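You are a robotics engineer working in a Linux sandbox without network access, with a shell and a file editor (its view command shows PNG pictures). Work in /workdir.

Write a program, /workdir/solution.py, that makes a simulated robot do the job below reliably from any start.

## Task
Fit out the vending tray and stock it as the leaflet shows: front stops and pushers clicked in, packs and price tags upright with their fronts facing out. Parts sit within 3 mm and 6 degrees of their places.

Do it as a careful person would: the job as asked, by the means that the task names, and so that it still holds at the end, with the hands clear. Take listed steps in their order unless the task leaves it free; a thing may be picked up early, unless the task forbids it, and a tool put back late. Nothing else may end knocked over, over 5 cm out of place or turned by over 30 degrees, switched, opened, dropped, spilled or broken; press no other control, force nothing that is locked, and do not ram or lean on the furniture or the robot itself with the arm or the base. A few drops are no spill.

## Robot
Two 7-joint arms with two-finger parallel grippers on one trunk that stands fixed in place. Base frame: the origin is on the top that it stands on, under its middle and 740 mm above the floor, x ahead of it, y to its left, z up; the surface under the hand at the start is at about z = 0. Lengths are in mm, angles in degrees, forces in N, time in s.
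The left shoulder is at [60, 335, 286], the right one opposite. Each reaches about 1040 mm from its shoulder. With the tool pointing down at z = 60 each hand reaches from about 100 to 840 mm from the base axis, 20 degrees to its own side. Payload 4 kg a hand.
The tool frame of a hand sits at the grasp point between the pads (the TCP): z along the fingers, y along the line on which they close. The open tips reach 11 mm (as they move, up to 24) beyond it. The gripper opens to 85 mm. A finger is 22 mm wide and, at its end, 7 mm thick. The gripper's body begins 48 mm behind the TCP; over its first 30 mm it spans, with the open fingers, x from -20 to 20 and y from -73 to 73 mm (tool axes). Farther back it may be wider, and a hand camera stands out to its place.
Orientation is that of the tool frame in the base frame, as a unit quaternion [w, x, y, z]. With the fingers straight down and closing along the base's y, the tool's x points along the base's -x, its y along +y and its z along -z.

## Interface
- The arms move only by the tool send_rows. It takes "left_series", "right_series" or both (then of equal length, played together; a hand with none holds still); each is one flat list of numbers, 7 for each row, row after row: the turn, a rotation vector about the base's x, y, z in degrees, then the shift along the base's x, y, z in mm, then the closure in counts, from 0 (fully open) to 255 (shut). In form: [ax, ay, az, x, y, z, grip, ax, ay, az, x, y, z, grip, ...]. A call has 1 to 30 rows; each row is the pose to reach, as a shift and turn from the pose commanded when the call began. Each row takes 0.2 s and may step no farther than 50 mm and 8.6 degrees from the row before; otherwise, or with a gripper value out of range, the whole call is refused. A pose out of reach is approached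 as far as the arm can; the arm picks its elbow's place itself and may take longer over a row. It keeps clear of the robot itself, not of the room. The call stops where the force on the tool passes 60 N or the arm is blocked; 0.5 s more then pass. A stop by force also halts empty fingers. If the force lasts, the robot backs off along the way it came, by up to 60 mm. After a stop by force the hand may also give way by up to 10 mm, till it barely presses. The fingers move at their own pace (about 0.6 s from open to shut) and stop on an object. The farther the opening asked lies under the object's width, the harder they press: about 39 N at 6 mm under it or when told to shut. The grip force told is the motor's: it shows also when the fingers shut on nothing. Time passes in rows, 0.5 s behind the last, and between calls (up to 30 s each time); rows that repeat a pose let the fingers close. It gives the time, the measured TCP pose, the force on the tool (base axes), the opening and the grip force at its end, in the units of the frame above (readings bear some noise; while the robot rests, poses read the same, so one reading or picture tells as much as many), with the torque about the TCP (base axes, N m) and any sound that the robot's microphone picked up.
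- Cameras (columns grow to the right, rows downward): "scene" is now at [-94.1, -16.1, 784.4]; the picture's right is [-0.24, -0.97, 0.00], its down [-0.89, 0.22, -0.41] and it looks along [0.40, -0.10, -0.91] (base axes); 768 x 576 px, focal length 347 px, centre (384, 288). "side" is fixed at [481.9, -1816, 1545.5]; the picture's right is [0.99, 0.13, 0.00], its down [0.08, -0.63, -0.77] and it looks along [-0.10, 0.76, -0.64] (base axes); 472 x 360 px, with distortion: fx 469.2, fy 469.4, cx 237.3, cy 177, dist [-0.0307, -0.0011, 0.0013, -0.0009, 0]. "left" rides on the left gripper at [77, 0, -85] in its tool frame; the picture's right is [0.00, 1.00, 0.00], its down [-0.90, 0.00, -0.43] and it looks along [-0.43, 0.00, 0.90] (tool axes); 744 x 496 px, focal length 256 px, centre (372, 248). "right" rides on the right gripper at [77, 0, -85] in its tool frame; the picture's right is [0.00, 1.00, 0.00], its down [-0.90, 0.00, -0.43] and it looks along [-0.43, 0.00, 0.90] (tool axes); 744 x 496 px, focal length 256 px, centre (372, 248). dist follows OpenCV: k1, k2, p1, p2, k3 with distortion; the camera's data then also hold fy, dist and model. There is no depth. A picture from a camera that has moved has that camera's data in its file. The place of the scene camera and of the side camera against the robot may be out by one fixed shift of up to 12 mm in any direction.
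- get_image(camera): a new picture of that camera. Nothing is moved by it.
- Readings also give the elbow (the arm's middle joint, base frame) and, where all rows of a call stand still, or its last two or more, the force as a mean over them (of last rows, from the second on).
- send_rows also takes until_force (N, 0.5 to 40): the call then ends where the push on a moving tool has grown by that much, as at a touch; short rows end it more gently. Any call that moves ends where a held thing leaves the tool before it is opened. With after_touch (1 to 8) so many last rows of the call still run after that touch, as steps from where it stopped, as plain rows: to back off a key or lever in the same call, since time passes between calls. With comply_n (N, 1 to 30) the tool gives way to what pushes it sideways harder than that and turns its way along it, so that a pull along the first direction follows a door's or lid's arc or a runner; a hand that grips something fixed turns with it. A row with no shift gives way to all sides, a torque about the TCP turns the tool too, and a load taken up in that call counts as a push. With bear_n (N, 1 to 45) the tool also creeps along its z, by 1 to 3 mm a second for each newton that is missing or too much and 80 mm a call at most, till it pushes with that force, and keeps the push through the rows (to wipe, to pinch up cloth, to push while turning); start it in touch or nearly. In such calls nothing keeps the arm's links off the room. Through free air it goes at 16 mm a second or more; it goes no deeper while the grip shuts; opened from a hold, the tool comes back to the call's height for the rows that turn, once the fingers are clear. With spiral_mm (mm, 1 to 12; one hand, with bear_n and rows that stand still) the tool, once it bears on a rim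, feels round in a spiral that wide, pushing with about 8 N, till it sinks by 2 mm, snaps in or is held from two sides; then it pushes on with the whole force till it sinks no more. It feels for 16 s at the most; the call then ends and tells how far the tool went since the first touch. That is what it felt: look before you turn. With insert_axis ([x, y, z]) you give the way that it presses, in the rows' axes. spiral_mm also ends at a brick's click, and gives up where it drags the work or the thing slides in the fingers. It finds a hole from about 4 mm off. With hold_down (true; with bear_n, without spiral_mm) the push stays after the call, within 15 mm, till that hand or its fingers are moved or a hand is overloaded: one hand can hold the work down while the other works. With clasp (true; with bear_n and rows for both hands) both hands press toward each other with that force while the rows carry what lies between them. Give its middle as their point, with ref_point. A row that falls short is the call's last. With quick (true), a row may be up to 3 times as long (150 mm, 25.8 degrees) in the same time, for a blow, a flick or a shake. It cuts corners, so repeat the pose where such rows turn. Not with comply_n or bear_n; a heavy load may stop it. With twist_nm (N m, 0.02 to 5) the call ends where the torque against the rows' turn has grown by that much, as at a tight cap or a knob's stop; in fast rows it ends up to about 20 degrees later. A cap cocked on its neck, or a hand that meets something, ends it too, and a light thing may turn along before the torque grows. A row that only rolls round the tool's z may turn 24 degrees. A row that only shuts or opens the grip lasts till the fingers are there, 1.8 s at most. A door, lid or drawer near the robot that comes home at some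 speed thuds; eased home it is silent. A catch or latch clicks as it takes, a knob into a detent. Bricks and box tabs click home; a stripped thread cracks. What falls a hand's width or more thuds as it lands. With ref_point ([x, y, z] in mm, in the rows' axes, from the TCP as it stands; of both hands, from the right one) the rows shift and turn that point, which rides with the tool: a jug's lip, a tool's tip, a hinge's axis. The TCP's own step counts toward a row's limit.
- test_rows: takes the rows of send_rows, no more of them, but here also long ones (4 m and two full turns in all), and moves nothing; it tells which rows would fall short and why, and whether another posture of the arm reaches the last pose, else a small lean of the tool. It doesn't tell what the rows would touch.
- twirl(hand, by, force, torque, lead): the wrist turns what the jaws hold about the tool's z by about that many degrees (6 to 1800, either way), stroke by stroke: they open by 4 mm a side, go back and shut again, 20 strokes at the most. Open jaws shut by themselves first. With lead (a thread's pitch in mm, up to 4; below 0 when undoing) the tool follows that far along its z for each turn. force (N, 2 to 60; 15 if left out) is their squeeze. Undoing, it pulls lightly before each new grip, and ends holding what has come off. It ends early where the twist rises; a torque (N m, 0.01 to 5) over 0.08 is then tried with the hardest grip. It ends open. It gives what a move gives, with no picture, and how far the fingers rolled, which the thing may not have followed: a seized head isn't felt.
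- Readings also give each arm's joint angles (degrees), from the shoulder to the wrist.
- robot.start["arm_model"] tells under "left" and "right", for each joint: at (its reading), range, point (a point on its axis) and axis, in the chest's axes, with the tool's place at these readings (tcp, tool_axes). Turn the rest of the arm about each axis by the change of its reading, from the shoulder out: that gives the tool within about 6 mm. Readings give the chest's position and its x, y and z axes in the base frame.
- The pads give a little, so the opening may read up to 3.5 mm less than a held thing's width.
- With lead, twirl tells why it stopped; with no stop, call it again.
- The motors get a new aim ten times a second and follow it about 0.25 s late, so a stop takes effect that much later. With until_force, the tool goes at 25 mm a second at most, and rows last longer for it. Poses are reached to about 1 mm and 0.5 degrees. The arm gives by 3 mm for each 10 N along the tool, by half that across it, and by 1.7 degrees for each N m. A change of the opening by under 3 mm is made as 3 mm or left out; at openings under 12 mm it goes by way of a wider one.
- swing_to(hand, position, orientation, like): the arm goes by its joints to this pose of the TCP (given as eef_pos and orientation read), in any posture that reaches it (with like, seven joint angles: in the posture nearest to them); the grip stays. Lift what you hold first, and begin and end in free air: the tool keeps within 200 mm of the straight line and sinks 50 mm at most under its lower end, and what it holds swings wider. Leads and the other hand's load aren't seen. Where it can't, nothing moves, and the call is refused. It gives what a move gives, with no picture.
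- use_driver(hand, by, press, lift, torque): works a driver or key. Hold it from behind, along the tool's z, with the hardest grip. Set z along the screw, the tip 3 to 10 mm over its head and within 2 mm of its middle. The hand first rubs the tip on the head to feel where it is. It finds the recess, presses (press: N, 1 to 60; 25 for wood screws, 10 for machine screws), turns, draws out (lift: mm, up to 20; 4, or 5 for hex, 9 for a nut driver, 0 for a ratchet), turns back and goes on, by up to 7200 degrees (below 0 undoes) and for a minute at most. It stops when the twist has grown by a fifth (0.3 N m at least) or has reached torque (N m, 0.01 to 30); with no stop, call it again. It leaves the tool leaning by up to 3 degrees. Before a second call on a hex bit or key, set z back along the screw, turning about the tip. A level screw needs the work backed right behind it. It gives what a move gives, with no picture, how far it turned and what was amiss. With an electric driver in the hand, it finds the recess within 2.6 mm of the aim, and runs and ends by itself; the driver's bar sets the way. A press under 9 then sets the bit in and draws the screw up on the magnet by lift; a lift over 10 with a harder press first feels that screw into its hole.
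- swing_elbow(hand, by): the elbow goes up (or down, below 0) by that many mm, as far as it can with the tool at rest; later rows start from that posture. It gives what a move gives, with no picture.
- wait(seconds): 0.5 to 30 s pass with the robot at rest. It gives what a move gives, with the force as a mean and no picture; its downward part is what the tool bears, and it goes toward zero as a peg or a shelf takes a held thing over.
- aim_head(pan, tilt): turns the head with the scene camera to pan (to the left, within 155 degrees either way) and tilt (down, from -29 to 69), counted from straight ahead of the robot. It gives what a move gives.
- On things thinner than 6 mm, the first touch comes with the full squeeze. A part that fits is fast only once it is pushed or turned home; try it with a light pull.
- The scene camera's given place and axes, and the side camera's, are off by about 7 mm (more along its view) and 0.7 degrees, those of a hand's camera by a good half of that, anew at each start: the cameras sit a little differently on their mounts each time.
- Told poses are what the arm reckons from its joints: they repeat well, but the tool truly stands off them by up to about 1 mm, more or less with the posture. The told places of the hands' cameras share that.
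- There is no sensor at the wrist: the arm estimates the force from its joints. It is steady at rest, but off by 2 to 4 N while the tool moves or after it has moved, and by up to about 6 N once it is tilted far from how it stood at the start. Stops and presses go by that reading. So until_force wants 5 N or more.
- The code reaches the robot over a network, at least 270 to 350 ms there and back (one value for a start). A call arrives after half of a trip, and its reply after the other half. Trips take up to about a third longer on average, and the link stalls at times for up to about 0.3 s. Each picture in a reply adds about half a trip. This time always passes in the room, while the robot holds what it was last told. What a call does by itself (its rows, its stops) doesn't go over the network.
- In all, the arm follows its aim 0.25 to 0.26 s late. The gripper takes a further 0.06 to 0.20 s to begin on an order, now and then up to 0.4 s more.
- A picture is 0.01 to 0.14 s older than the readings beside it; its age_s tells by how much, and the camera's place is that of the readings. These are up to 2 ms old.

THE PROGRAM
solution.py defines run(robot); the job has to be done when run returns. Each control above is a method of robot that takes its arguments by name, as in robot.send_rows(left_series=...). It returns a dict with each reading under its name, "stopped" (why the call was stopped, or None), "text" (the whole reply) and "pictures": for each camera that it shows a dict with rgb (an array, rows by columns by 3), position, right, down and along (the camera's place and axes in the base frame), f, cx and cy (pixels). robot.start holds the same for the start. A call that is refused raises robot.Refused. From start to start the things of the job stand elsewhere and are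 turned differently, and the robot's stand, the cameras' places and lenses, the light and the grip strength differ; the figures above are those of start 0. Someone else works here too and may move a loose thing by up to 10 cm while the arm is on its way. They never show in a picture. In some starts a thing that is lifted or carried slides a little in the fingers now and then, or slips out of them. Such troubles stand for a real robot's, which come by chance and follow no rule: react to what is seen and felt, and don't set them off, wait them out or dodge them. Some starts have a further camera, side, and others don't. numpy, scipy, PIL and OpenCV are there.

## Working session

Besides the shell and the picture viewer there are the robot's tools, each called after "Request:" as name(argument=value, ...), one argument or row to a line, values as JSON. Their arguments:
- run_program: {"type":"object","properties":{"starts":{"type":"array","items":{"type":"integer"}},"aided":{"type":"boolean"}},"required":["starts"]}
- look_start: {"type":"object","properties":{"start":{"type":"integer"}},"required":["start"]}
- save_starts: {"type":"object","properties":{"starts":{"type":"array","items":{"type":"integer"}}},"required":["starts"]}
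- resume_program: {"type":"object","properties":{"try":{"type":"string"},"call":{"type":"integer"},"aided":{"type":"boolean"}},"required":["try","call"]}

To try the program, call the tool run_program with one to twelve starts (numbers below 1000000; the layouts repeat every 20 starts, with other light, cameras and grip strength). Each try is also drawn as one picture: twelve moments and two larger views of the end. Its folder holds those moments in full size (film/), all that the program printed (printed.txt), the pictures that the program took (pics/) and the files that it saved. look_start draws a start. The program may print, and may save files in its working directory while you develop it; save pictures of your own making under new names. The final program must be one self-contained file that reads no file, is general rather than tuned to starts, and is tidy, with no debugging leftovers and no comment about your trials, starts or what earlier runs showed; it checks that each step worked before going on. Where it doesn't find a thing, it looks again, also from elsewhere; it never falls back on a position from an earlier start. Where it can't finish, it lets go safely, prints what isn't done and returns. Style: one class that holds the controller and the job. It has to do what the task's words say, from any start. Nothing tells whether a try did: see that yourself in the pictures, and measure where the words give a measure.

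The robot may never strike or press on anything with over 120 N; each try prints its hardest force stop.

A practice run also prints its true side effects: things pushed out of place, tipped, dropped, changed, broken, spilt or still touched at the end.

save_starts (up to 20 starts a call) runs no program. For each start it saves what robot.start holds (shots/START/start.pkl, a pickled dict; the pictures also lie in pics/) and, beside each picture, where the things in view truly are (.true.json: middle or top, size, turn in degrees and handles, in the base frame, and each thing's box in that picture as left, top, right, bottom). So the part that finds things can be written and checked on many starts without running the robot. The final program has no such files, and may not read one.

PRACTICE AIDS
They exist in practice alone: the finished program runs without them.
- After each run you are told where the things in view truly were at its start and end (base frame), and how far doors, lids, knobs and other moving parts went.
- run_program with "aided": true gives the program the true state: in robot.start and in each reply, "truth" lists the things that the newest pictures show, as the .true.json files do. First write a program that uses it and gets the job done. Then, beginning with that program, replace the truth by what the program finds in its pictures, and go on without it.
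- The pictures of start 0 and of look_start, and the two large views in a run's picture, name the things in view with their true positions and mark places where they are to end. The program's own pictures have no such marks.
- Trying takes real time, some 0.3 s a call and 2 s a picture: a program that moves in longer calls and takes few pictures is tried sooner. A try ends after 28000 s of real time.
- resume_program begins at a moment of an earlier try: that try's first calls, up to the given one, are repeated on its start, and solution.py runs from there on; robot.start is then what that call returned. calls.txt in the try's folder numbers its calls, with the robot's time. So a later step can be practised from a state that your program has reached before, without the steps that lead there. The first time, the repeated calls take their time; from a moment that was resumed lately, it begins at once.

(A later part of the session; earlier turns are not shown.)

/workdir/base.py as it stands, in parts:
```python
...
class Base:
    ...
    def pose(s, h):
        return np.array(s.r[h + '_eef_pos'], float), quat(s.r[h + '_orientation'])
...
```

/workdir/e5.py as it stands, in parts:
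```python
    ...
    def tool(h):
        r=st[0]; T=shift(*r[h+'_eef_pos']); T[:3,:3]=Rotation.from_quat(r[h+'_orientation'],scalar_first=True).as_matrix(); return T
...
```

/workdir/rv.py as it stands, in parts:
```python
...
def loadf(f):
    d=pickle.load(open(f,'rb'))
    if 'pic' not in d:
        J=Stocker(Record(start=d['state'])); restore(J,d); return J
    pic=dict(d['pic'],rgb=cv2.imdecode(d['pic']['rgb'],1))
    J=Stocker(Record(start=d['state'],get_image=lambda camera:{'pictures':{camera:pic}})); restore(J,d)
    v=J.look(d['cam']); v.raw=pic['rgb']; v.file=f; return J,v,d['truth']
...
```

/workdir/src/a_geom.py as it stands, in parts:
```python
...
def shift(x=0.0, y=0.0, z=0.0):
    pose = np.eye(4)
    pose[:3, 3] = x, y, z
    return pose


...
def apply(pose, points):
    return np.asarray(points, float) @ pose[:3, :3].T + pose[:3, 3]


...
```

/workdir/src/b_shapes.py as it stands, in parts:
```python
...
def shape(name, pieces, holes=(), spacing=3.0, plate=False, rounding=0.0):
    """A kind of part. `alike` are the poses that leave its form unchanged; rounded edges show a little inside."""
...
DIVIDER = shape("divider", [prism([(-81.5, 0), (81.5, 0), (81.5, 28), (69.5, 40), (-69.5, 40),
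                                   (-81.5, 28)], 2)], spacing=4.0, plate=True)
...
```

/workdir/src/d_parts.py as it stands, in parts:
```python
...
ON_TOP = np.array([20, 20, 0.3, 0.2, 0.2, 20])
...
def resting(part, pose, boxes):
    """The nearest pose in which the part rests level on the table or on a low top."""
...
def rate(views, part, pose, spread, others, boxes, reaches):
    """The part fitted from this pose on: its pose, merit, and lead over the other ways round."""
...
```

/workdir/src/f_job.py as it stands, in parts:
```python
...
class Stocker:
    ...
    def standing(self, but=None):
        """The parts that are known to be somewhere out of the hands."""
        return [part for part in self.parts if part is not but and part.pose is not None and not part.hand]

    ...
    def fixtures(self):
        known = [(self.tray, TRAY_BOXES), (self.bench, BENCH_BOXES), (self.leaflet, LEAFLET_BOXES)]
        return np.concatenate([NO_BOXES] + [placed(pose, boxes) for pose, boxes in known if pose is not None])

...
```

```bash
cd /workdir && cat src/d_parts.py; cat rv.py ed.py
```

```text
# ---------------------------------------------------------------- finding the parts

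ON_TOP = np.array([20, 20, 0.3, 0.2, 0.2, 20])
LEANING = np.array([20, 20, 3, 8, 2, 20])
AT_SEAT = np.array([2, 2, 0.3, 0.5, 0.5, 2])
ASKEW = np.array([6, 6, 6, 12, 12, 8])
SURE, LIKELY = 0.66, 0.52


def colour_map(view, colour):
    """How much each pixel has this colour, from 0 to 1; white means brighter than what lies round."""
    if colour not in view.maps:
        hue, saturation, _ = np.moveaxis(cv2.cvtColor(view.rgb, cv2.COLOR_RGB2HSV), -1, 0)
        if colour == "white":
            coarse = np.where(view.blind | (saturation > 0.3), 0.9, np.maximum(view.light, 0.9))[::12, ::12]
            span = int(np.clip(5500 / view.camera[2, 3], 9, 33))
            level = cv2.GaussianBlur(percentile_filter(coarse, 60, span).astype(np.float32), (0, 0), 2)
            level = cv2.resize(level, view.light.shape[::-1])
            step = np.clip(0.9 * (view.ceiling - level), 0.04, 0.32 * level)
            value = ramp((view.light - level) / step, 0.3, 1.0) * ramp(saturation, 0.32, 0.22)
        else:
            middle, width, least, most = HUES[colour]
            value = (ramp(np.abs(wrap(hue - middle)), 1.3 * width, 0.8 * width)
                     * ramp(saturation, least - 0.05, least + 0.05) * ramp(saturation, most + 0.05, most - 0.05)
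                     * ramp(view.light, 0.08, 0.16))
        view.maps[colour] = value.astype(np.float32)
    return view.maps[colour]


def outlines(part, pose):
    """Convex corner sets that cover the part, and those that show its colour."""
    whole = [apply(pose, piece.points) for piece in part.shape.pieces]
    if part.colour != "white":
        return whole, whole
    return whole, [apply(pose, face) for piece in part.shape.pieces
                   for face, plane in zip(piece.faces, piece.planes) if plane[:3] @ pose[2, :3] > 0.8]


def painted(size, outlines_2d):
    image = np.zeros(size, np.uint8)
    for outline in outlines_2d:
        fill(image, outline)
    return image


def part_mask(view, part):
    return painted(view.light.shape, [project(view, p) for p in outlines(part, part.pose)[0]])


def part_boxes(parts):
    return np.concatenate([NO_BOXES] + [placed(part.pose, part.shape.boxes) for part in parts])


def part_edges(view, part, pose, reach, boxes):
    """The part's edges that this view should show: points, pixels found, normals, and how clear."""
    local, pieces = part.shape.edges[:, :3], part.shape.pieces
    origin = apply(inverse(pose), view.camera[:3, 3])
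    depth = np.linalg.norm(local - origin, axis=1)
    points, tangents = apply(pose, local), part.shape.edges[:, 3:] @ pose[:3, :3].T
    pixels, normals, along = image_normals(view, points, tangents)
    beside = normals @ view.camera[:3, :2].T @ pose[:3, :3] * (0.7 * depth / view.focal)[:, None]
    rays = unit(np.concatenate([local - beside, local + beside, local]) - origin)
    far, faces = (np.array(np.split(values, 3)) for values in piece_hits(origin, rays, pieces))
    ups = np.where(np.isfinite(far[:2]), faces[:2] @ pose[2, :3], -2.0)
    keep = far[2] > depth - 0.7
    if part.colour == "white":
        keep &= ups.max(0) > 0.6
    keep[keep] = ~unseen(view, points[keep], pixels[keep], normals[keep], np.concatenate([view.screens, boxes]))
    normals = normals * np.where(ups[0] < ups[1], -1, 1)[:, None]
    broadside = np.linalg.norm(np.cross(tangents, unit(points - view.camera[:3, 3])), axis=1)[keep]
    pixels, normals, along, ups = pixels[keep], normals[keep], along[keep], ups[:, keep, None]
    offsets, rgb = profiles(view.rgb, pixels, normals, along, reach + 2)
    slope = np.gradient(np.sqrt(rgb), axis=1)
    light = slope.mean(2)
    if part.colour == "white":
        strength = np.where((ups.max(0) > 0.8) & (ups.min(0) < 0.6), -light, np.abs(light))
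    else:
        share = profiles(colour_map(view, part.colour), pixels, normals, along, reach + 2)[1]
        inner, outer = np.roll(share, 3, 1), np.roll(share, -3, 1)
        tint = np.linalg.norm(slope - light[..., None], axis=2)
        crease = np.abs(np.gradient(np.sqrt(np.ptp(rgb, axis=2)), axis=1)) * ramp(np.minimum(inner, outer), 0, 0.5)
        strength = np.where(ups.min(0) < -1, np.hypot(light, 2 * tint) * ramp(inner - outer, 0, 0.4),
                            crease if part.prints else np.abs(light) * ramp(np.maximum(inner, outer), 0.2, 0.6))
    offset, strength = strongest_edge(strength[:, 4:-4], offsets[4:-4], reach)
    worth = broadside * np.where((ups.min(0)[:, 0] < -1) | (ups.max(0)[:, 0] > 0.8), 1.0, 0.5)
    return local[keep], pixels + offset[:, None] * normals, normals, ramp(strength, 0.005, 0.016), worth


def fit_part(views, part, pose, spread, frame, boxes, reaches):
    """Fits the part's edges; spread says how far each of six moves may go, in the axes of frame.

    Each view may be a little off against the others. Gives the pose, the pose as each view has it,
    and the share of the edges that were met.
    """
    rest = inverse(frame) @ pose
    slack = [0.004 * np.linalg.norm(view.camera[:3, 3] - pose[:3, 3]) * (len(views) > 1) + 1e-3 for view in views]
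    stiffness = 4 / np.r_[spread, np.repeat(slack, 2)] ** 2
    move = np.zeros(len(stiffness))

    def poses(m):
        common = frame @ small_move(m) @ rest
        return [shift(*view.camera[:3, :2] @ own) @ common for view, own in zip(views, m[6:].reshape(-1, 2))]

    def errors(m):
        return np.concatenate([misfit(*entry) for entry in zip(views, poses(m), found)])

    for reach in reaches:
        found = [part_edges(view, part, own, reach, boxes) for view, own in zip(views, poses(move))]
        clear, worth = (np.concatenate([edges[k] for edges in found]) for k in (3, 4))
        error = errors(move)
        slopes = np.stack([errors(move + step) - error for step in 0.01 * np.eye(len(move))], 1) / 0.01
        for _ in range(4):
            weighed = slopes.T * clear * worth / (1 + (error / (0.3 * reach)) ** 2)
            step = np.linalg.solve(weighed @ slopes + np.diag(stiffness), weighed @ error + stiffness * move)
            move, error = move - step, error - slopes @ step
    met = np.sum(worth * clear * np.exp(-0.5 * (error / 0.8) ** 2)) / (worth.sum() + 4)
    return frame @ small_move(move) @ rest, poses(move), met


def heading(pose, shape):
    """Direction of the longest side that does not stand up."""
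    axis = pose[:2, np.argmax(shape.size * np.linalg.norm(pose[:2, :3], axis=0))]
    return np.degrees(np.arctan2(axis[1], axis[0]))


def printed(part, points, normals):
    """For surface points of a part: 0 in its own colour, 1 on a printed panel, 0.5 on lettering."""
    found = np.zeros(len(points))
    across, down = np.abs(2 * points[:, 1] / part.shape.size[1]), 1 - points[:, 2] / part.shape.size[2]
    faces = normals[:, 0] < -0.9, normals[:, 0] > 0.9, np.abs(normals[:, 1]) > 0.9
    for face, panels in zip(faces, part.prints):
        for kind, middle, wide, high in panels:
            u, v = across / wide, np.abs(down - middle) / high
            found[face & ((np.hypot(u, v) if kind == "oval" else np.maximum(u, v)) < 1)] = 1 - 0.5 * (kind == "text")
    return found


def support(view, part, pose, others, boxes):
    """How well the colour fills the part's outline and ends there, for each way round it may be."""
    nothing = Record(scores=np.zeros(len(part.shape.alike)), share=0.0, pixels=0)
    whole, lit = ([project(view, p) for p in sets] for sets in outlines(part, pose))
    low = np.floor(np.vstack(whole).min(0)).astype(int) - 7
    size = np.ceil(np.vstack(whole).max(0)).astype(int) + 8 - low
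    if size.max() > 1200 or not lit:
        return nothing
    body, inner = (painted(size[::-1], [p - low for p in sets]) for sets in (whole, lit))
    rim = cv2.dilate(body, np.ones((11, 11), np.uint8)) > cv2.dilate(body, np.ones((3, 3), np.uint8))
    rows, columns = np.nonzero(rim | (inner > 0))
    some = np.linspace(0, len(rows) - 1, min(len(rows), 2500)).astype(int)
    pixels, within = np.c_[columns, rows][some] + low, inner[rows, columns][some] > 0
    seen = in_frame(view, pixels, 0)
    pixels[~seen] = 0
    origin = view.camera[:3, 3]
    rays = unit(np.c_[(pixels - view.centre) / view.focal, np.ones(len(pixels))] @ view.camera[:3, :3].T)
    start = apply(inverse(pose), origin)
    depth, normals = piece_hits(start, rays @ pose[:3, :3], part.shape.pieces)
    met = np.isfinite(depth)
    depth[~met] = np.linalg.norm(start - part.shape.middle)
    seen &= box_hits(origin, rays, np.concatenate([grown(view.screens, 1), boxes])) > depth - 2
    for other in others:
        if np.linalg.norm(other.pose[:2, 3] - pose[:2, 3]) < 220:
            limit = np.where(within | (other.colour != part.colour), depth, np.inf)
            seen &= ~(piece_hits(apply(inverse(other.pose), origin), rays @ other.pose[:3, :3],
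                                 other.shape.pieces)[0] < limit)
    values, own = colour_map(view, part.colour)[pixels[:, 1], pixels[:, 0]], seen & within & met
    if own.sum() < 12:
        return nothing
    spill = values[seen & ~within].sum() / max(1, (seen & ~within).sum())
    points = start + depth[own, None] * (rays[own] @ pose[:3, :3])
    prints = np.array([printed(part, apply(flip, points), normals[own] @ flip[:3, :3].T) for flip in part.shape.alike])
    scores = np.where(prints == 0.5, 0.75, np.abs(values[own] - prints)).mean(1)
    return Record(scores=scores - spill, share=own.sum() / (within & met).sum(),
                  pixels=own.sum() * len(rows) / len(some))


def hole_marks(view, part, pose, boxes):
    """For each hole that this view should show: from -1 where there is none to 1 where it is plain."""
    eye, marks = view.camera[:3, 3], []
    origin = apply(inverse(pose), eye)
    for hole in part.shape.holes:
        ray, depth = unit(hole - origin)[None], np.linalg.norm(hole - origin)
        pixels = project(view, apply(pose, [hole, *hole + 4.5 * CIRCLE]))
        first = min(piece_hits(origin, ray, part.shape.pieces)[0][0], box_hits(eye, ray @ pose[:3, :3].T, boxes)[0])
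        if abs(ray[0, 2]) > 0.4 and first > depth - 0.7 and in_frame(view, pixels).all():
            light = read(view.light, pixels[None])[0]
            marks.append(2 * ramp(abs(np.log(light[0] / np.median(light[1:]))), 0.0, 0.35) - 1)
    return marks


def resting(part, pose, boxes):
    """The nearest pose in which the part rests level on the table or on a low top."""
    middle = apply(pose, part.shape.middle)
    tops = boxes[:, 2, 3] + boxes[:, 3, 2]
    under = (tops < PLATE + 1) & (box_distance(middle * (1, 1, 0) + Z, boxes) < 0)
    ups = [(rest @ flip)[2, :3] for rest in part.shape.rests for flip in part.shape.alike]
    up = max(ups, key=lambda up: up @ pose[2, :3])
    lean = Rotation.align_vectors([Z], [pose[:3, :3] @ up])[0].as_rotvec(degrees=True)
    level = shift(*middle) @ small_move(np.r_[0, 0, 0, lean]) @ shift(*-middle) @ pose
    return raised(level, tops[under].max(initial=0) - apply(level, part.shape.points)[:, 2].min())


def rate(views, part, pose, spread, others, boxes, reaches):
    """The part fitted from this pose on: its pose, merit, and lead over the other ways round."""
    frame = shift(*pose[:2, 3]) @ turn("z", heading(pose, part.shape))
    things = np.concatenate([boxes, part_boxes(others)])
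    pose, own, edges = fit_part(views, part, pose, spread, frame, things, reaches)
    seen = [support(view, part, there, others, boxes) for view, there in zip(views, own)]
    marks = [mark for view, there in zip(views, own)
             for mark in hole_marks(view, part, there, np.concatenate([view.screens, things]))]
    weights = np.array([np.sqrt(one.pixels) * one.share for one in seen]) + 1e-9
    scores, share = np.average([one.scores for one in seen], 0, weights), max(one.share for one in seen)
    scores += [0.02 * ((pose @ flip)[2, 2] - abs(pose[2, 2])) for flip in part.shape.alike]
    merit = (scores.max() + edges) / 2 + 0.1 * sum(marks) / max(len(marks), 2)
    return Record(pose=pose @ part.shape.alike[np.argmax(scores)], share=share, merit=merit * ramp(share, -0.1, 0.25),
                  lead=np.diff(np.sort(np.r_[-1, scores]))[-1] * weights.sum())


def best_views(views, part, pose, most=3):
    """The nearest of the views that have the place in sight."""
    points = apply(pose, (part.shape.points + part.shape.middle) / 2)

    def in_sight(view):
        lines = points - view.camera[:3, 3]
        free = box_hits(view.camera[:3, 3], unit(lines), view.screens) > np.linalg.norm(lines, axis=1)
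        return np.mean(free & in_frame(view, project(view, points), 0)) > 0.4

    return sorted(filter(in_sight, views), key=lambda view: np.linalg.norm(view.camera[:3, 3] - pose[:3, 3]))[:most]


def judge(views, part, poses, others, boxes):
    """The best fit from any of these poses: level unless the pictures clearly show a lean."""
    views = best_views(views, part, poses[0]) or views[:1]
    trials = [rate(views, part, resting(part, pose, boxes), ON_TOP, others, boxes, (6, 3, 1.5)) for pose in poses]
    best = max(trials, key=lambda trial: trial.merit + 0.03 * (trial is trials[0]))
    if best.merit < 0.3:
        return best
    leaning = rate(views, part, best.pose, LEANING, others, boxes, (5, 4, 2.5, 1.5))
    leaning.merit -= 0.07
    return max(best, leaning, key=lambda trial: trial.merit)


def seat_fit(views, part, seat, others, boxes):
    """The fit of a part that should be in this seat: square in it unless the pictures clearly differ."""
    square = rate(views, part, seat, AT_SEAT, others, boxes, (4, 2.5, 1.5))
    askew = rate(views, part, seat, ASKEW, others, boxes, (9, 6, 3, 1.5))
    return askew if askew.merit > square.merit + 0.1 else square


def matches(view, part, image, seed, turns):
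    """Resting poses whose outlines match the colour round a place on the table, with their scores."""
    shape, eye, found = part.shape, view.camera[:3, 3], []
    step = 1.5 if shape.size.max() < 60 else 2.0
    for rest in shape.rests:
        height = apply(rest, shape.middle)[2] * (2 if part.colour == "white" else 1)
        scale = (eye[2] - height) / eye[2]
        trials = shift(*eye[:2] + (seed - eye[:2]) * scale) @ turn("z", turns) @ rest
        shadows = [[[(eye[:2] + (p[:, :2] - eye[:2]) * eye[2] / (eye[2] - p[:, 2:]) - seed)[:, ::-1] / step
                     for p in sets] for sets in outlines(part, pose)] for pose in trials]
        half = min(int(max(np.abs(np.vstack(whole)).max() for whole, _ in shadows)) + 5, 150)
        slack = int((0.2 * shape.size.max() + 8) / step)
        patch = rectify(view, image, level_grid(seed, (half + slack + 0.5) * step, step, 0))
        for pose, sets in zip(trials, shadows):
            body, inner = (painted((2 * half + 1,) * 2, [p + half for p in s]) for s in sets)
            rim = cv2.dilate(body, np.ones((7, 7), np.uint8)) - body
            pattern = (inner / (inner.sum() + 1) - 0.8 * rim / (rim.sum() + 1)).astype(np.float32)
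            over_seed = np.pad(cv2.dilate(inner, np.ones((7, 7), np.uint8)), slack)[
                half:half + 2 * slack + 1, half:half + 2 * slack + 1][::-1, ::-1]
            _, score, _, (column, row) = cv2.minMaxLoc(cv2.matchTemplate(patch, pattern, cv2.TM_CCORR) * over_seed)
            found.append((score, shift(*(np.array([row, column]) - slack) * step * scale) @ pose))
    return found


def guesses(view, part, boxes):
    """Places where this view may show a part of this kind: (score, pose), best first."""
    key = part.shape.name, part.colour
    if key in view.maps:
        return view.maps[key]
    image = colour_map(view, part.colour) * ~(view.blind | box_mask(view, boxes[boxes[:, 2, 3] > 60]))
    if part.prints:
        image = cv2.morphologyEx(image, cv2.MORPH_CLOSE, np.ones((9, 9), np.uint8))
    grid = level_grid(back_project(view, view.centre - (0, 100), 0), min(view.camera[2, 3] + 60, 750), 3.0, 0)
    flat = (rectify(view, image, grid) * on_table(grid)).astype(np.float32)
    long = part.shape.size.max() > 150
    mass = cv2.GaussianBlur(flat, (0, 0), 1.5 if long else 3.0) - cv2.GaussianBlur(flat, (0, 0), 15)
    slope = sum(k * s for k, s in zip((1, 1j), np.gradient(cv2.GaussianBlur(flat, (0, 0), 1.0)))) ** 2
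    found = []
    for _ in range(40 if long else 8):
        _, most, _, (column, row) = cv2.minMaxLoc(mass)
        if most < 0.12:
            break
        turns, spent = np.arange(0.0, 180.0 if len(part.shape.alike) > 1 else 360.0, 12), ((12, 12), 0.0)
        if long:
            across = np.angle(slope[max(row - 9, 0):row + 10, max(column - 9, 0):column + 10].sum(), True) / 2
            turns, spent = across + np.array([87.5, 90, 92.5, 270]), ((18, 5), -float(across))
        cv2.ellipse(mass, (column, row), *spent, 0, 360, 0, -1)
        found += sorted(matches(view, part, image, grid[row, column, :2], turns), key=lambda entry: -entry[0])[:30]
    kept = view.maps[key] = []
    for score, pose in sorted(found, key=lambda entry: -entry[0]):
        if score > 0.25 and not any(
                gap < 12 and angle < 30
                for gap, angle in (difference(part.shape, pose, other) for _, other in kept)):
            kept.append((score, pose))
    return kept


def difference(shape, a, b):
    """Distance and angle between two poses of a shape, whatever its symmetry."""
    cosine = max(np.sum(a[:3, :3] * (b @ flip)[:3, :3]) - 1 for flip in shape.alike) / 2
    return np.linalg.norm(apply(a - b, shape.middle)), np.degrees(np.arccos(np.clip(cosine, -1, 1)))


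def sought(views, part, others, boxes, hints=(), tries=8):
    """Searches the views for a part of this kind that the other parts do not account for."""
    taken = np.concatenate([grown(part_boxes(others), 3), grown(boxes[boxes[:, 2, 3] > 60], 5)])
    twins = grown(part_boxes([other for other in others if other.colour == part.colour]), 4)
    left = [(9.0, apply(pose, part.shape.middle), pose) for pose in hints]
    for view in views:
        for score, pose in guesses(view, part, boxes):
            middle = apply(pose, part.shape.middle)
            sight = middle + (0, 0, (middle[2] - 2) * (part.colour == "white")) - view.camera[:3, 3]
            if np.isinf(box_hits(view.camera[:3, 3], unit(sight[None]), twins)):
                left.append((score - np.linalg.norm(sight) / 2500, middle, pose))
    left = [(middle, pose) for _, middle, pose in sorted(left, key=lambda entry: -entry[0])
            if box_distance(middle, taken).min(initial=1) > 0]
    best, tries = Record(merit=0.0), tries + len(hints)
    while left and tries and best.merit < SURE:
        near = [np.linalg.norm(middle - left[0][0]) < 15 for middle, _ in left]
        poses = []
        for (_, pose), close in zip(left, near):
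            if close and len(poses) < 6 and all(difference(part.shape, pose, p)[1] > 15 for p in poses):
                poses.append(pose)
        left, tries = [entry for entry, close in zip(left, near) if not close], tries - 1
        found = judge(views, part, poses, others, boxes)
        if found.merit > best.merit and clearance(placed(found.pose, grown(part.shape.boxes, -1.9)),
                                                  part_boxes(others)) > -1:
            best = found
    return best


def on_table(points):
    return (np.abs(points[..., 0] - 225) < 425) & (np.abs(points[..., 1]) < 620)


def find_leaflet(view, bench):
    """Best match of the leaflet's three rows of three drawings: (score, pose of its foot)."""
    step, best = 4.0, (-1.0, None)
    u, w = np.meshgrid(np.arange(-300.0, 301.0, step), np.arange(0.0, 298.0, step))
    column, row = np.abs((u + 66.5) % 133 - 66.5), np.abs((w - 6.5) % 87 - 43.5)
    drawn = 0.6 * ((column < 45) & (row < 25) & (w < 265)) + 0.4 * ((column < 52) & (row < 33) & (w < 90) & (u < 66))
    pattern = cv2.GaussianBlur(np.where(np.abs(u) < 210, 1 - drawn, 0.65).astype(np.float32), (0, 0), 1.5)
    u, w = np.meshgrid(np.arange(-500.0, 501.0, step), w[:, 0])
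    light = cv2.GaussianBlur(view.light, (0, 0), 1.2)
    for x, yaw in itertools.product(np.arange(130.0, 330.0, 6.0), np.arange(-20.0, 21.0, 2.0)):
        foot = bench @ shift(x) @ turn("z", yaw)
        plane = rectify(view, light, apply(foot @ turn("y", 30), np.stack([0 * u, u, w], -1)))
        _, score, _, (place, _) = cv2.minMaxLoc(cv2.matchTemplate(plane, pattern, cv2.TM_CCOEFF_NORMED))
        if score > best[0]:
            best = score, foot @ shift(y=u[0, place] + 300)
    return best
from dev import *
SH={x.name:x for x in (DIVIDER,STOP,PUSHER,TAG,SMALL_PACK,LARGE_PACK)}
def restore(job,c):
    for k in ("gaps","mounts","tray","bench","leaflet","shunned"): setattr(job,k,c[k])
    for p,q in zip(job.parts,c["parts"]):
        vars(p).update(q,shape=SH[q["shape"]],place=None if q["place"] is None else job.places[q["place"]])
        if p.place: p.place.part=p
def loadf(f):
    d=pickle.load(open(f,'rb'))
    if 'pic' not in d:
        J=Stocker(Record(start=d['state'])); restore(J,d); return J
    pic=dict(d['pic'],rgb=cv2.imdecode(d['pic']['rgb'],1))
    J=Stocker(Record(start=d['state'],get_image=lambda camera:{'pictures':{camera:pic}})); restore(J,d)
    v=J.look(d['cam']); v.raw=pic['rgb']; v.file=f; return J,v,d['truth']
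def load(run,s,n): return loadf(f'/workdir/runs/{run:03d}_start{s}/v{n:03d}.pkl')
def overlay(J,v,s=2,tray=None):
    im=big(v,s)
    for p in J.parts:
        if p.hand: draw_part(im,v,p,J.tool(p.hand)@p.grip,s,(0,0,255))
        elif p.pose is not None: draw_part(im,v,p,p.pose,s)
    return im
if __name__=='__main__':
    run,s=map(int,sys.argv[1:3]); ims=[]
    for n in sys.argv[3:]:
        J,v,t=load(run,s,int(n.rstrip('r'))); z=2 if len(sys.argv)==4 else 1
        ims.append(big(v,z) if n.endswith('r') else overlay(J,v,z))
    sheet(ims,min(2,len(ims)))
def sub(f,a,b,n=1):
    f=f if '.' in f else __import__('glob').glob('/workdir/src/'+f+'_*.py')[0]
    s=open(f).read(); assert s.count(a)>=1,(f,a); assert n==0 or s.count(a)==1,('many',a); open(f,'w').write(s.replace(a,b))
def fn(f,name,new):
    """replace a function or method by name"""
    import re
    f=__import__('glob').glob('/workdir/src/'+f+'_*.py')[0]; s=open(f).read()
    m=re.search(r'^( *)def '+name+r'\(.*?(?=\n+^\1\S|\n+^\S|\n*\Z)',s,re.S|re.M); assert m,name
    new=new.strip('\n')
    if new: s=s[:m.start()]+new+s[m.end():]
    else: s=s[:m.start()]+s[m.end():].lstrip('\n')
    open(f,'w').write(s)
```

```bash
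cd /workdir && export OMP_NUM_THREADS=1 && python3 rv.py 11 4 26 && cp pics/a.png pics/b.png && python3 rv.py 11 4 29
```

```text
(no output)
```

View /workdir/pics/b.png

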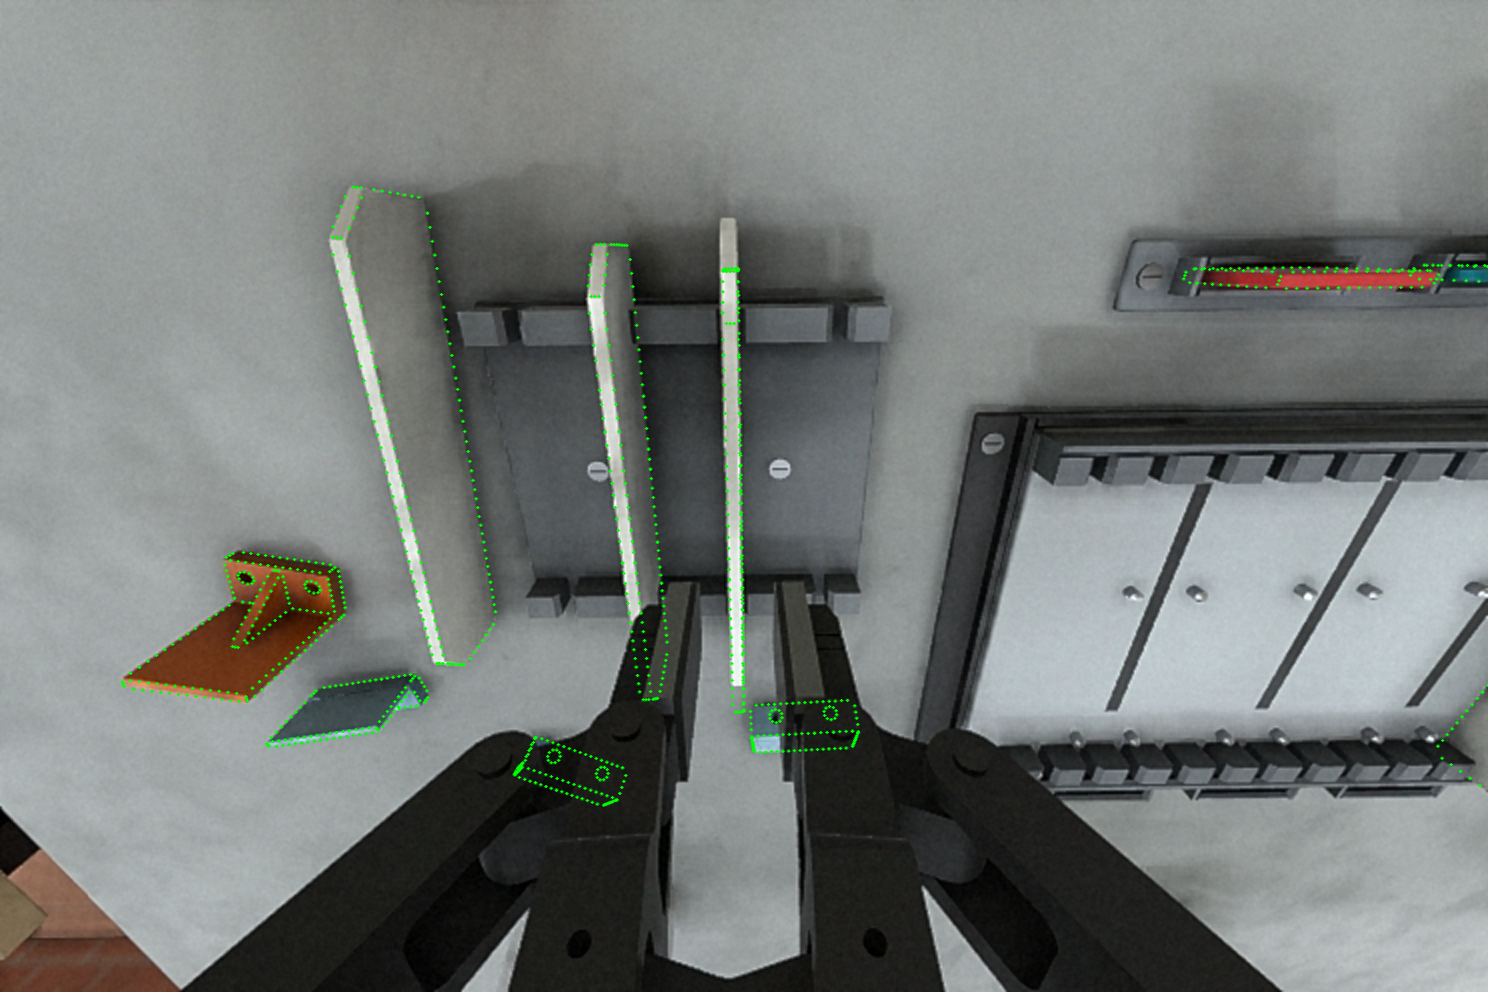

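```bash
cd /workdir && export OMP_NUM_THREADS=1 && cat dev.py | head -30; cat > t7.py <<'E'
from rv import *
import glob,time
n=0
for f in sorted(glob.glob('runs/011_start*/v0[12345]*.pkl')):
    J,v,T=loadf(f)
    if v.hand=='scene' or not T or v.camera[2,3]>260 or J.tray is None or not J.mounts: continue
    for p in J.standing():
        if p.shape is not DIVIDER or p.place: continue
        c=apply(p.pose,p.shape.middle)
        if np.linalg.norm(c[:2]-J.tool(v.hand)[:2,3])>45: continue
        m=[t for t in T if 'divider' in t['name'] and np.linalg.norm(c-t['centre'])<20]
        if not m: continue
        off=(np.array(m[0]['centre'])-c)@p.pose[:3,0]
        out=[]
        for x in (-12,-6,0,6,12):
            r=rate([v],p,resting(p,p.pose@shift(off+x),J.fixtures()),ON_TOP,J.standing(p),J.fixtures(),(6,3,1.5))
            out.append((r.merit,(apply(r.pose,p.shape.middle)-m[0]['centre'])@p.pose[:3,0]))
        b=max(out)
        bad=[o[0] for o in out if abs(o[1])>2.5]
        print(f[5:],'up' if abs(p.pose[2,2])>.5 else 'flat',f'z{v.camera[2,3]:.0f}',' '.join(f'{a:.2f}/{d:.1f}' for a,d in out),'| best %.1f margin %.2f'%(b[1],b[0]-max(bad+[0])))
E
python3 t7.py
```

```text
import pickle,glob,json,time,sys
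for f in sorted(glob.glob('/workdir/src/[a-f]_*.py')): exec(compile(open(f).read(),f,'exec'))
np.set_printoptions(precision=2,suppress=True,linewidth=170)
def tool_of(r,h):
    T=shift(*r[h+'_eef_pos']); T[:3,:3]=Rotation.from_quat(r[h+'_orientation'],scalar_first=True).as_matrix(); return T
def hand_view(pic,r,h,name=''):
    v=make_view(pic); v.hand=h; v.name=name; v.tool=tool_of(r,h); v.raw=pic['rgb']; v.gap=r[h+'_finger_gap']
    v.screens=placed(v.tool,gripper_boxes(v.gap)[:-3]); v.blind=box_mask(v,grown(v.screens,4)); return v
def snapview(f,h):
    d=pickle.load(open(f,'rb')); return hand_view(d['pic'],d['r'],h,f.split('snap_')[1][:-4])
def calib(views,tray):
    S=[]
    for v in views:
        sc,p=match_tray(v,tray[:2,3],30,[np.degrees(np.arctan2(tray[1,0],tray[0,0]))],1.5)
        p,e,n=fit_lines(v,STRIPES,p,np.array([5,5,8,1,1,2.]),reaches=(7,4,2)); S.append((v,e)); v.q=(round(sc,2),n)
    return calibrate(S,tray)
def setcam(v,mounts):
    v.camera=v.told@mounts[v.hand]; v.blind=box_mask(v,grown(v.screens,1.5))
def draw_boxes(im,v,B,s=1,col=(0,255,0)):
    for c in corners(B):
        if ((c-v.camera[:3,3])@v.camera[:3,2]).min()<5: continue
        p=(project(v,c)+.5)*s-.5
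        for i in range(8):
            for b in(1,2,4):
                if not i&b: cv2.line(im,tuple(np.int32(p[i]*8).tolist()),tuple(np.int32(p[i|b]*8).tolist()),col,1,cv2.LINE_AA,3)
def big(v,s): return cv2.resize(np.ascontiguousarray(v.raw[:,:,::-1]),None,fx=s,fy=s,interpolation=cv2.INTER_CUBIC)
def sheet(ims,cols,name='a'):
    h=max(i.shape[0] for i in ims); w=max(i.shape[1] for i in ims); W=np.zeros((h*((len(ims)+cols-1)//cols),w*cols,3),np.uint8)
    for k,i in enumerate(ims): W[(k//cols)*h:(k//cols)*h+i.shape[0],(k%cols)*w:(k%cols)*w+i.shape[1]]=i
    cv2.imwrite(f'/workdir/pics/{name}.png',W)
011_start0/v027.pkl up z227 0.75/-12.8 0.79/-1.1 0.79/-1.1 0.79/-1.1 0.69/11.9 | best -1.1 margin 0.04
011_start0/v027.pkl up z227 0.78/-12.8 0.85/-1.1 0.85/-1.2 0.85/-1.2 0.77/11.0 | best -1.2 margin 0.08
011_start0/v028.pkl up z187 0.71/-12.3 0.77/-0.9 0.77/-0.9 0.77/-0.8 0.66/8.4 | best -0.8 margin 0.06
011_start0/v028.pkl up z187 0.76/-12.4 0.84/-1.1 0.85/-1.1 0.82/-0.2 0.74/11.0 | best -1.1 margin 0.09
011_start0/v031.pkl up z226 0.78/-12.1 0.83/-0.6 0.83/-0.6 0.83/-0.5 0.74/12.1 | best -0.6 margin 0.05
011_start0/v032.pkl up z186 0.80/-12.3 0.87/-0.8 0.87/-0.8 0.82/3.3 0.79/11.7 | best -0.8 margin 0.06
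011_start0/v034.pkl up z204 0.80/-12.2 0.85/-4.4 0.87/-1.2 0.87/-1.1 0.85/-0.1 | best -1.2 margin 0.03
011_start0/v038.pkl up z209 0.83/-10.4 0.91/0.1 0.91/0.2 0.85/7.0 0.81/12.4 | best 0.2 margin 0.06
011_start0/v045.pkl flat z231 0.94/0.9 0.94/0.9 0.94/0.9 0.94/0.9 0.93/1.1 | best 0.9 margin 0.94
011_start0/v046.pkl flat z231 0.71/-12.0 0.95/1.0 0.95/1.0 0.95/1.0 0.73/12.0 | best 1.0 margin 0.22
011_start0/v047.pkl flat z230 0.95/1.5 0.94/1.5 0.94/1.5 0.94/1.5 0.94/1.6 | best 1.5 margin 0.95
011_start0/v048.pkl flat z230 0.71/-12.0 0.95/1.0 0.95/1.0 0.95/0.9 0.74/12.0 | best 1.0 margin 0.21
011_start0/v049.pkl flat z163 0.78/-12.0 0.94/0.6 0.95/0.6 0.94/0.6 0.73/12.0 | best 0.6 margin 0.16
011_start0/v050.pkl flat z231 0.94/0.9 0.95/1.1 0.95/1.1 0.95/1.1 0.95/1.1 | best 1.1 margin 0.95
011_start0/v051.pkl flat z231 0.95/0.8 0.95/0.9 0.94/0.8 0.95/0.9 0.95/0.9 | best 0.8 margin 0.95
011_start0/v052.pkl flat z163 0.77/-12.0 0.95/0.8 0.95/0.7 0.95/0.7 0.73/12.0 | best 0.7 margin 0.18
011_start0/v054.pkl up z206 0.82/-12.6 0.88/-4.4 0.93/-0.6 0.90/0.1 0.85/8.5 | best -0.6 margin 0.04
011_start1/v014.pkl up z232 0.72/-13.5 0.76/-6.5 0.85/-0.1 0.82/0.4 0.80/8.6 | best -0.1 margin 0.05
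011_start1/v014.pkl up z232 0.74/-12.4 0.81/0.1 0.81/0.2 0.81/0.2 0.70/12.3 | best 0.2 margin 0.06
011_start1/v015.pkl up z192 0.73/-13.3 0.79/-7.1 0.88/0.4 0.82/2.1 0.77/7.6 | best 0.4 margin 0.09
011_start1/v015.pkl up z192 0.72/-12.8 0.79/-0.1 0.79/-0.1 0.79/-0.1 0.67/11.8 | best -0.1 margin 0.07
011_start1/v017.pkl up z215 0.79/-0.1 0.79/0.3 0.81/0.9 0.78/5.2 0.73/12.5 | best 0.9 margin 0.03
011_start1/v018.pkl up z232 0.73/-11.2 0.85/0.9 0.85/0.9 0.85/1.0 0.77/13.4 | best 0.9 margin 0.08
011_start1/v019.pkl up z187 0.75/-11.1 0.87/0.8 0.87/0.8 0.87/0.8 0.78/13.4 | best 0.8 margin 0.09
011_start1/v022.pkl up z232 0.72/-13.1 0.77/-0.7 0.77/-0.6 0.74/3.6 0.70/11.7 | best -0.6 margin 0.04
011_start1/v022.pkl up z232 0.70/-11.9 0.80/-0.4 0.80/-0.3 0.77/1.5 0.74/9.9 | best -0.3 margin 0.06
011_start1/v023.pkl up z191 0.77/-13.1 0.84/-0.7 0.83/-0.7 0.76/5.0 0.72/11.3 | best -0.7 margin 0.07
011_start1/v023.pkl up z191 0.67/-11.3 0.79/-0.1 0.79/-0.1 0.79/0.1 0.77/0.9 | best 0.1 margin 0.12
011_start1/v025.pkl up z211 0.79/-0.3 0.83/0.1 0.83/0.1 0.78/6.1 0.74/12.8 | best 0.1 margin 0.05
011_start1/v026.pkl up z232 0.74/-11.4 0.84/0.5 0.83/0.5 0.83/0.5 0.73/13.1 | best 0.5 margin 0.10
011_start1/v027.pkl up z192 0.71/-11.6 0.81/0.4 0.81/0.4 0.81/0.4 0.75/12.9 | best 0.4 margin 0.07
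011_start10/v014.pkl up z224 0.67/-10.6 0.72/1.3 0.72/1.3 0.72/1.3 0.69/9.4 | best 1.3 margin 0.04
011_start10/v014.pkl up z224 0.75/-5.8 0.80/-1.1 0.80/-1.1 0.80/-1.1 0.75/10.7 | best -1.1 margin 0.05
011_start10/v015.pkl up z185 0.71/-11.0 0.77/0.6 0.77/0.6 0.77/0.6 0.65/13.6 | best 0.6 margin 0.06
011_start10/v015.pkl up z185 0.78/-1.6 0.81/-0.5 0.82/-0.5 0.81/-0.5 0.72/11.2 | best -0.5 margin 0.09
011_start10/v018.pkl up z225 0.65/-12.0 0.73/-0.1 0.73/-0.1 0.73/-0.1 0.65/12.7 | best -0.1 margin 0.08
011_start10/v018.pkl up z225 0.76/-12.0 0.79/-5.7 0.86/-0.1 0.86/-0.1 0.80/12.6 | best -0.1 margin 0.06
011_start10/v019.pkl up z184 0.64/-11.8 0.72/-0.2 0.72/-0.2 0.66/3.0 0.63/12.8 | best -0.2 margin 0.05
011_start10/v019.pkl up z184 0.71/-11.8 0.75/-5.2 0.82/0.1 0.81/0.1 0.72/12.8 | best 0.1 margin 0.06
011_start10/v022.pkl up z224 0.66/-12.4 0.74/-0.1 0.74/-0.1 0.74/-0.1 0.66/13.0 | best -0.1 margin 0.08
011_start10/v022.pkl up z224 0.79/-13.1 0.84/0.2 0.84/0.4 0.84/0.4 0.74/12.4 | best 0.4 margin 0.05
011_start10/v023.pkl up z184 0.64/-12.7 0.72/-0.6 0.72/-0.6 0.72/-0.6 0.62/13.3 | best -0.6 margin 0.08
011_start10/v023.pkl up z184 0.73/-9.0 0.81/0.2 0.82/0.4 0.82/0.4 0.69/12.6 | best 0.4 margin 0.09
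011_start10/v026.pkl up z225 0.67/-12.6 0.73/0.7 0.73/0.7 0.73/0.7 0.63/12.9 | best 0.7 margin 0.06
011_start10/v027.pkl up z184 0.63/-13.2 0.72/0.5 0.72/0.5 0.72/0.6 0.64/12.7 | best 0.5 margin 0.08
011_start13/v014.pkl up z233 0.53/-11.6 0.55/0.3 0.55/0.3 0.55/0.4 0.44/13.2 | best 0.4 margin 0.02
011_start13/v015.pkl up z192 0.53/-11.6 0.58/0.4 0.58/0.4 0.58/0.4 0.47/13.6 | best 0.4 margin 0.06
011_start13/v018.pkl up z232 0.68/-11.9 0.79/0.0 0.79/0.0 0.79/0.0 0.71/12.8 | best 0.0 margin 0.08
011_start13/v019.pkl up z188 0.65/-12.1 0.74/-0.3 0.74/-0.3 0.74/-0.3 0.65/13.1 | best -0.3 margin 0.09
011_start13/v022.pkl up z233 0.52/-13.0 0.56/0.2 0.57/0.2 0.56/0.2 0.45/12.1 | best 0.2 margin 0.05
011_start13/v022.pkl up z233 0.78/-13.4 0.79/-0.6 0.80/-0.1 0.80/-0.0 0.69/12.3 | best -0.0 margin 0.01
011_start13/v023.pkl up z192 0.63/-12.7 0.70/0.5 0.71/0.4 0.70/0.5 0.59/12.4 | best 0.4 margin 0.08
011_start13/v023.pkl up z192 0.73/-13.5 0.77/-0.3 0.79/-0.0 0.78/0.2 0.64/12.5 | best -0.0 margin 0.06
011_start13/v026.pkl up z232 0.61/-13.2 0.69/-0.1 0.69/-0.1 0.70/-0.1 0.59/11.8 | best -0.1 margin 0.09
011_start13/v027.pkl up z189 0.63/-13.4 0.71/-0.6 0.70/-0.6 0.70/-0.6 0.61/11.9 | best -0.6 margin 0.08
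011_start13/v029.pkl up z210 0.82/-13.2 0.90/-0.2 0.90/-0.1 0.85/3.5 0.78/12.7 | best -0.1 margin 0.05
011_start4/v021.pkl up z222 0.77/-12.6 0.88/-0.4 0.87/-0.2 0.88/-0.3 0.80/14.1 | best -0.4 margin 0.08
011_start4/v021.pkl up z222 0.75/-12.7 0.82/-5.1 0.85/-0.7 0.84/0.1 0.80/10.5 | best -0.7 margin 0.03
011_start4/v022.pkl up z184 0.76/-12.4 0.84/-3.7 0.88/-0.4 0.88/-0.4 0.82/13.2 | best -0.4 margin 0.05
011_start4/v022.pkl up z184 0.73/-12.1 0.77/-5.7 0.86/-0.3 0.77/5.3 0.77/11.9 | best -0.3 margin 0.09
011_start4/v025.pkl up z222 0.74/-12.7 0.77/-7.5 0.87/-0.7 0.81/2.8 0.80/12.2 | best -0.7 margin 0.06
011_start4/v025.pkl up z222 0.79/-11.9 0.86/-3.5 0.89/-0.2 0.90/-0.2 0.82/12.4 | best -0.2 margin 0.03
011_start4/v026.pkl up z183 0.73/-12.5 0.76/-8.1 0.85/-0.6 0.82/-0.3 0.75/12.5 | best -0.6 margin 0.09
011_start4/v026.pkl up z183 0.73/-11.7 0.85/-0.3 0.85/-0.3 0.80/7.5 0.78/12.5 | best -0.3 margin 0.05
011_start4/v028.pkl up z223 0.82/-11.2 0.92/0.1 0.93/0.1 0.90/2.9 0.86/12.2 | best 0.1 margin 0.02
011_start4/v029.pkl up z179 0.80/-10.8 0.92/0.3 0.92/0.4 0.92/0.4 0.86/12.4 | best 0.3 margin 0.07
011_start4/v031.pkl up z222 0.80/-11.9 0.93/-0.5 0.93/-0.4 0.93/-0.4 0.86/12.0 | best -0.4 margin 0.07
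011_start4/v032.pkl up z179 0.81/-11.8 0.92/-0.4 0.92/-0.4 0.92/-0.4 0.86/11.5 | best -0.4 margin 0.06
011_start4/v034.pkl up z223 0.80/-11.3 0.91/0.1 0.91/0.1 0.91/0.1 0.84/12.4 | best 0.1 margin 0.07
011_start4/v035.pkl up z179 0.79/-11.1 0.92/0.2 0.92/0.2 0.92/0.2 0.85/12.1 | best 0.2 margin 0.07
011_start4/v037.pkl up z223 0.80/-10.9 0.88/-2.8 0.93/0.4 0.93/0.4 0.86/12.5 | best 0.4 margin 0.04
011_start4/v038.pkl up z179 0.77/-11.1 0.91/0.3 0.90/0.3 0.90/0.3 0.84/12.1 | best 0.3 margin 0.06
011_start4/v040.pkl up z223 0.78/-12.7 0.89/-0.4 0.89/-0.4 0.89/-0.3 0.84/12.5 | best -0.4 margin 0.05
011_start4/v041.pkl up z179 0.78/-12.6 0.91/-0.5 0.91/-0.5 0.91/-0.5 0.85/12.8 | best -0.5 margin 0.06
011_start4/v044.pkl up z223 0.78/-13.6 0.90/-0.6 0.90/-0.6 0.90/-0.6 0.82/12.6 | best -0.6 margin 0.07
011_start4/v045.pkl up z184 0.76/-13.9 0.87/-1.5 0.87/-0.8 0.87/-1.5 0.81/12.8 | best -0.8 margin 0.07
011_start4/v047.pkl up z201 0.84/-13.0 0.89/-4.3 0.92/-0.5 0.91/0.4 0.87/5.4 | best -0.5 margin 0.03
011_start4/v048.pkl up z223 0.74/-12.6 0.88/0.5 0.88/0.4 0.88/0.4 0.81/13.5 | best 0.4 margin 0.07
011_start4/v049.pkl up z179 0.78/-12.6 0.90/-0.2 0.90/0.4 0.90/-0.0 0.83/13.9 | best 0.4 margin 0.07
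```

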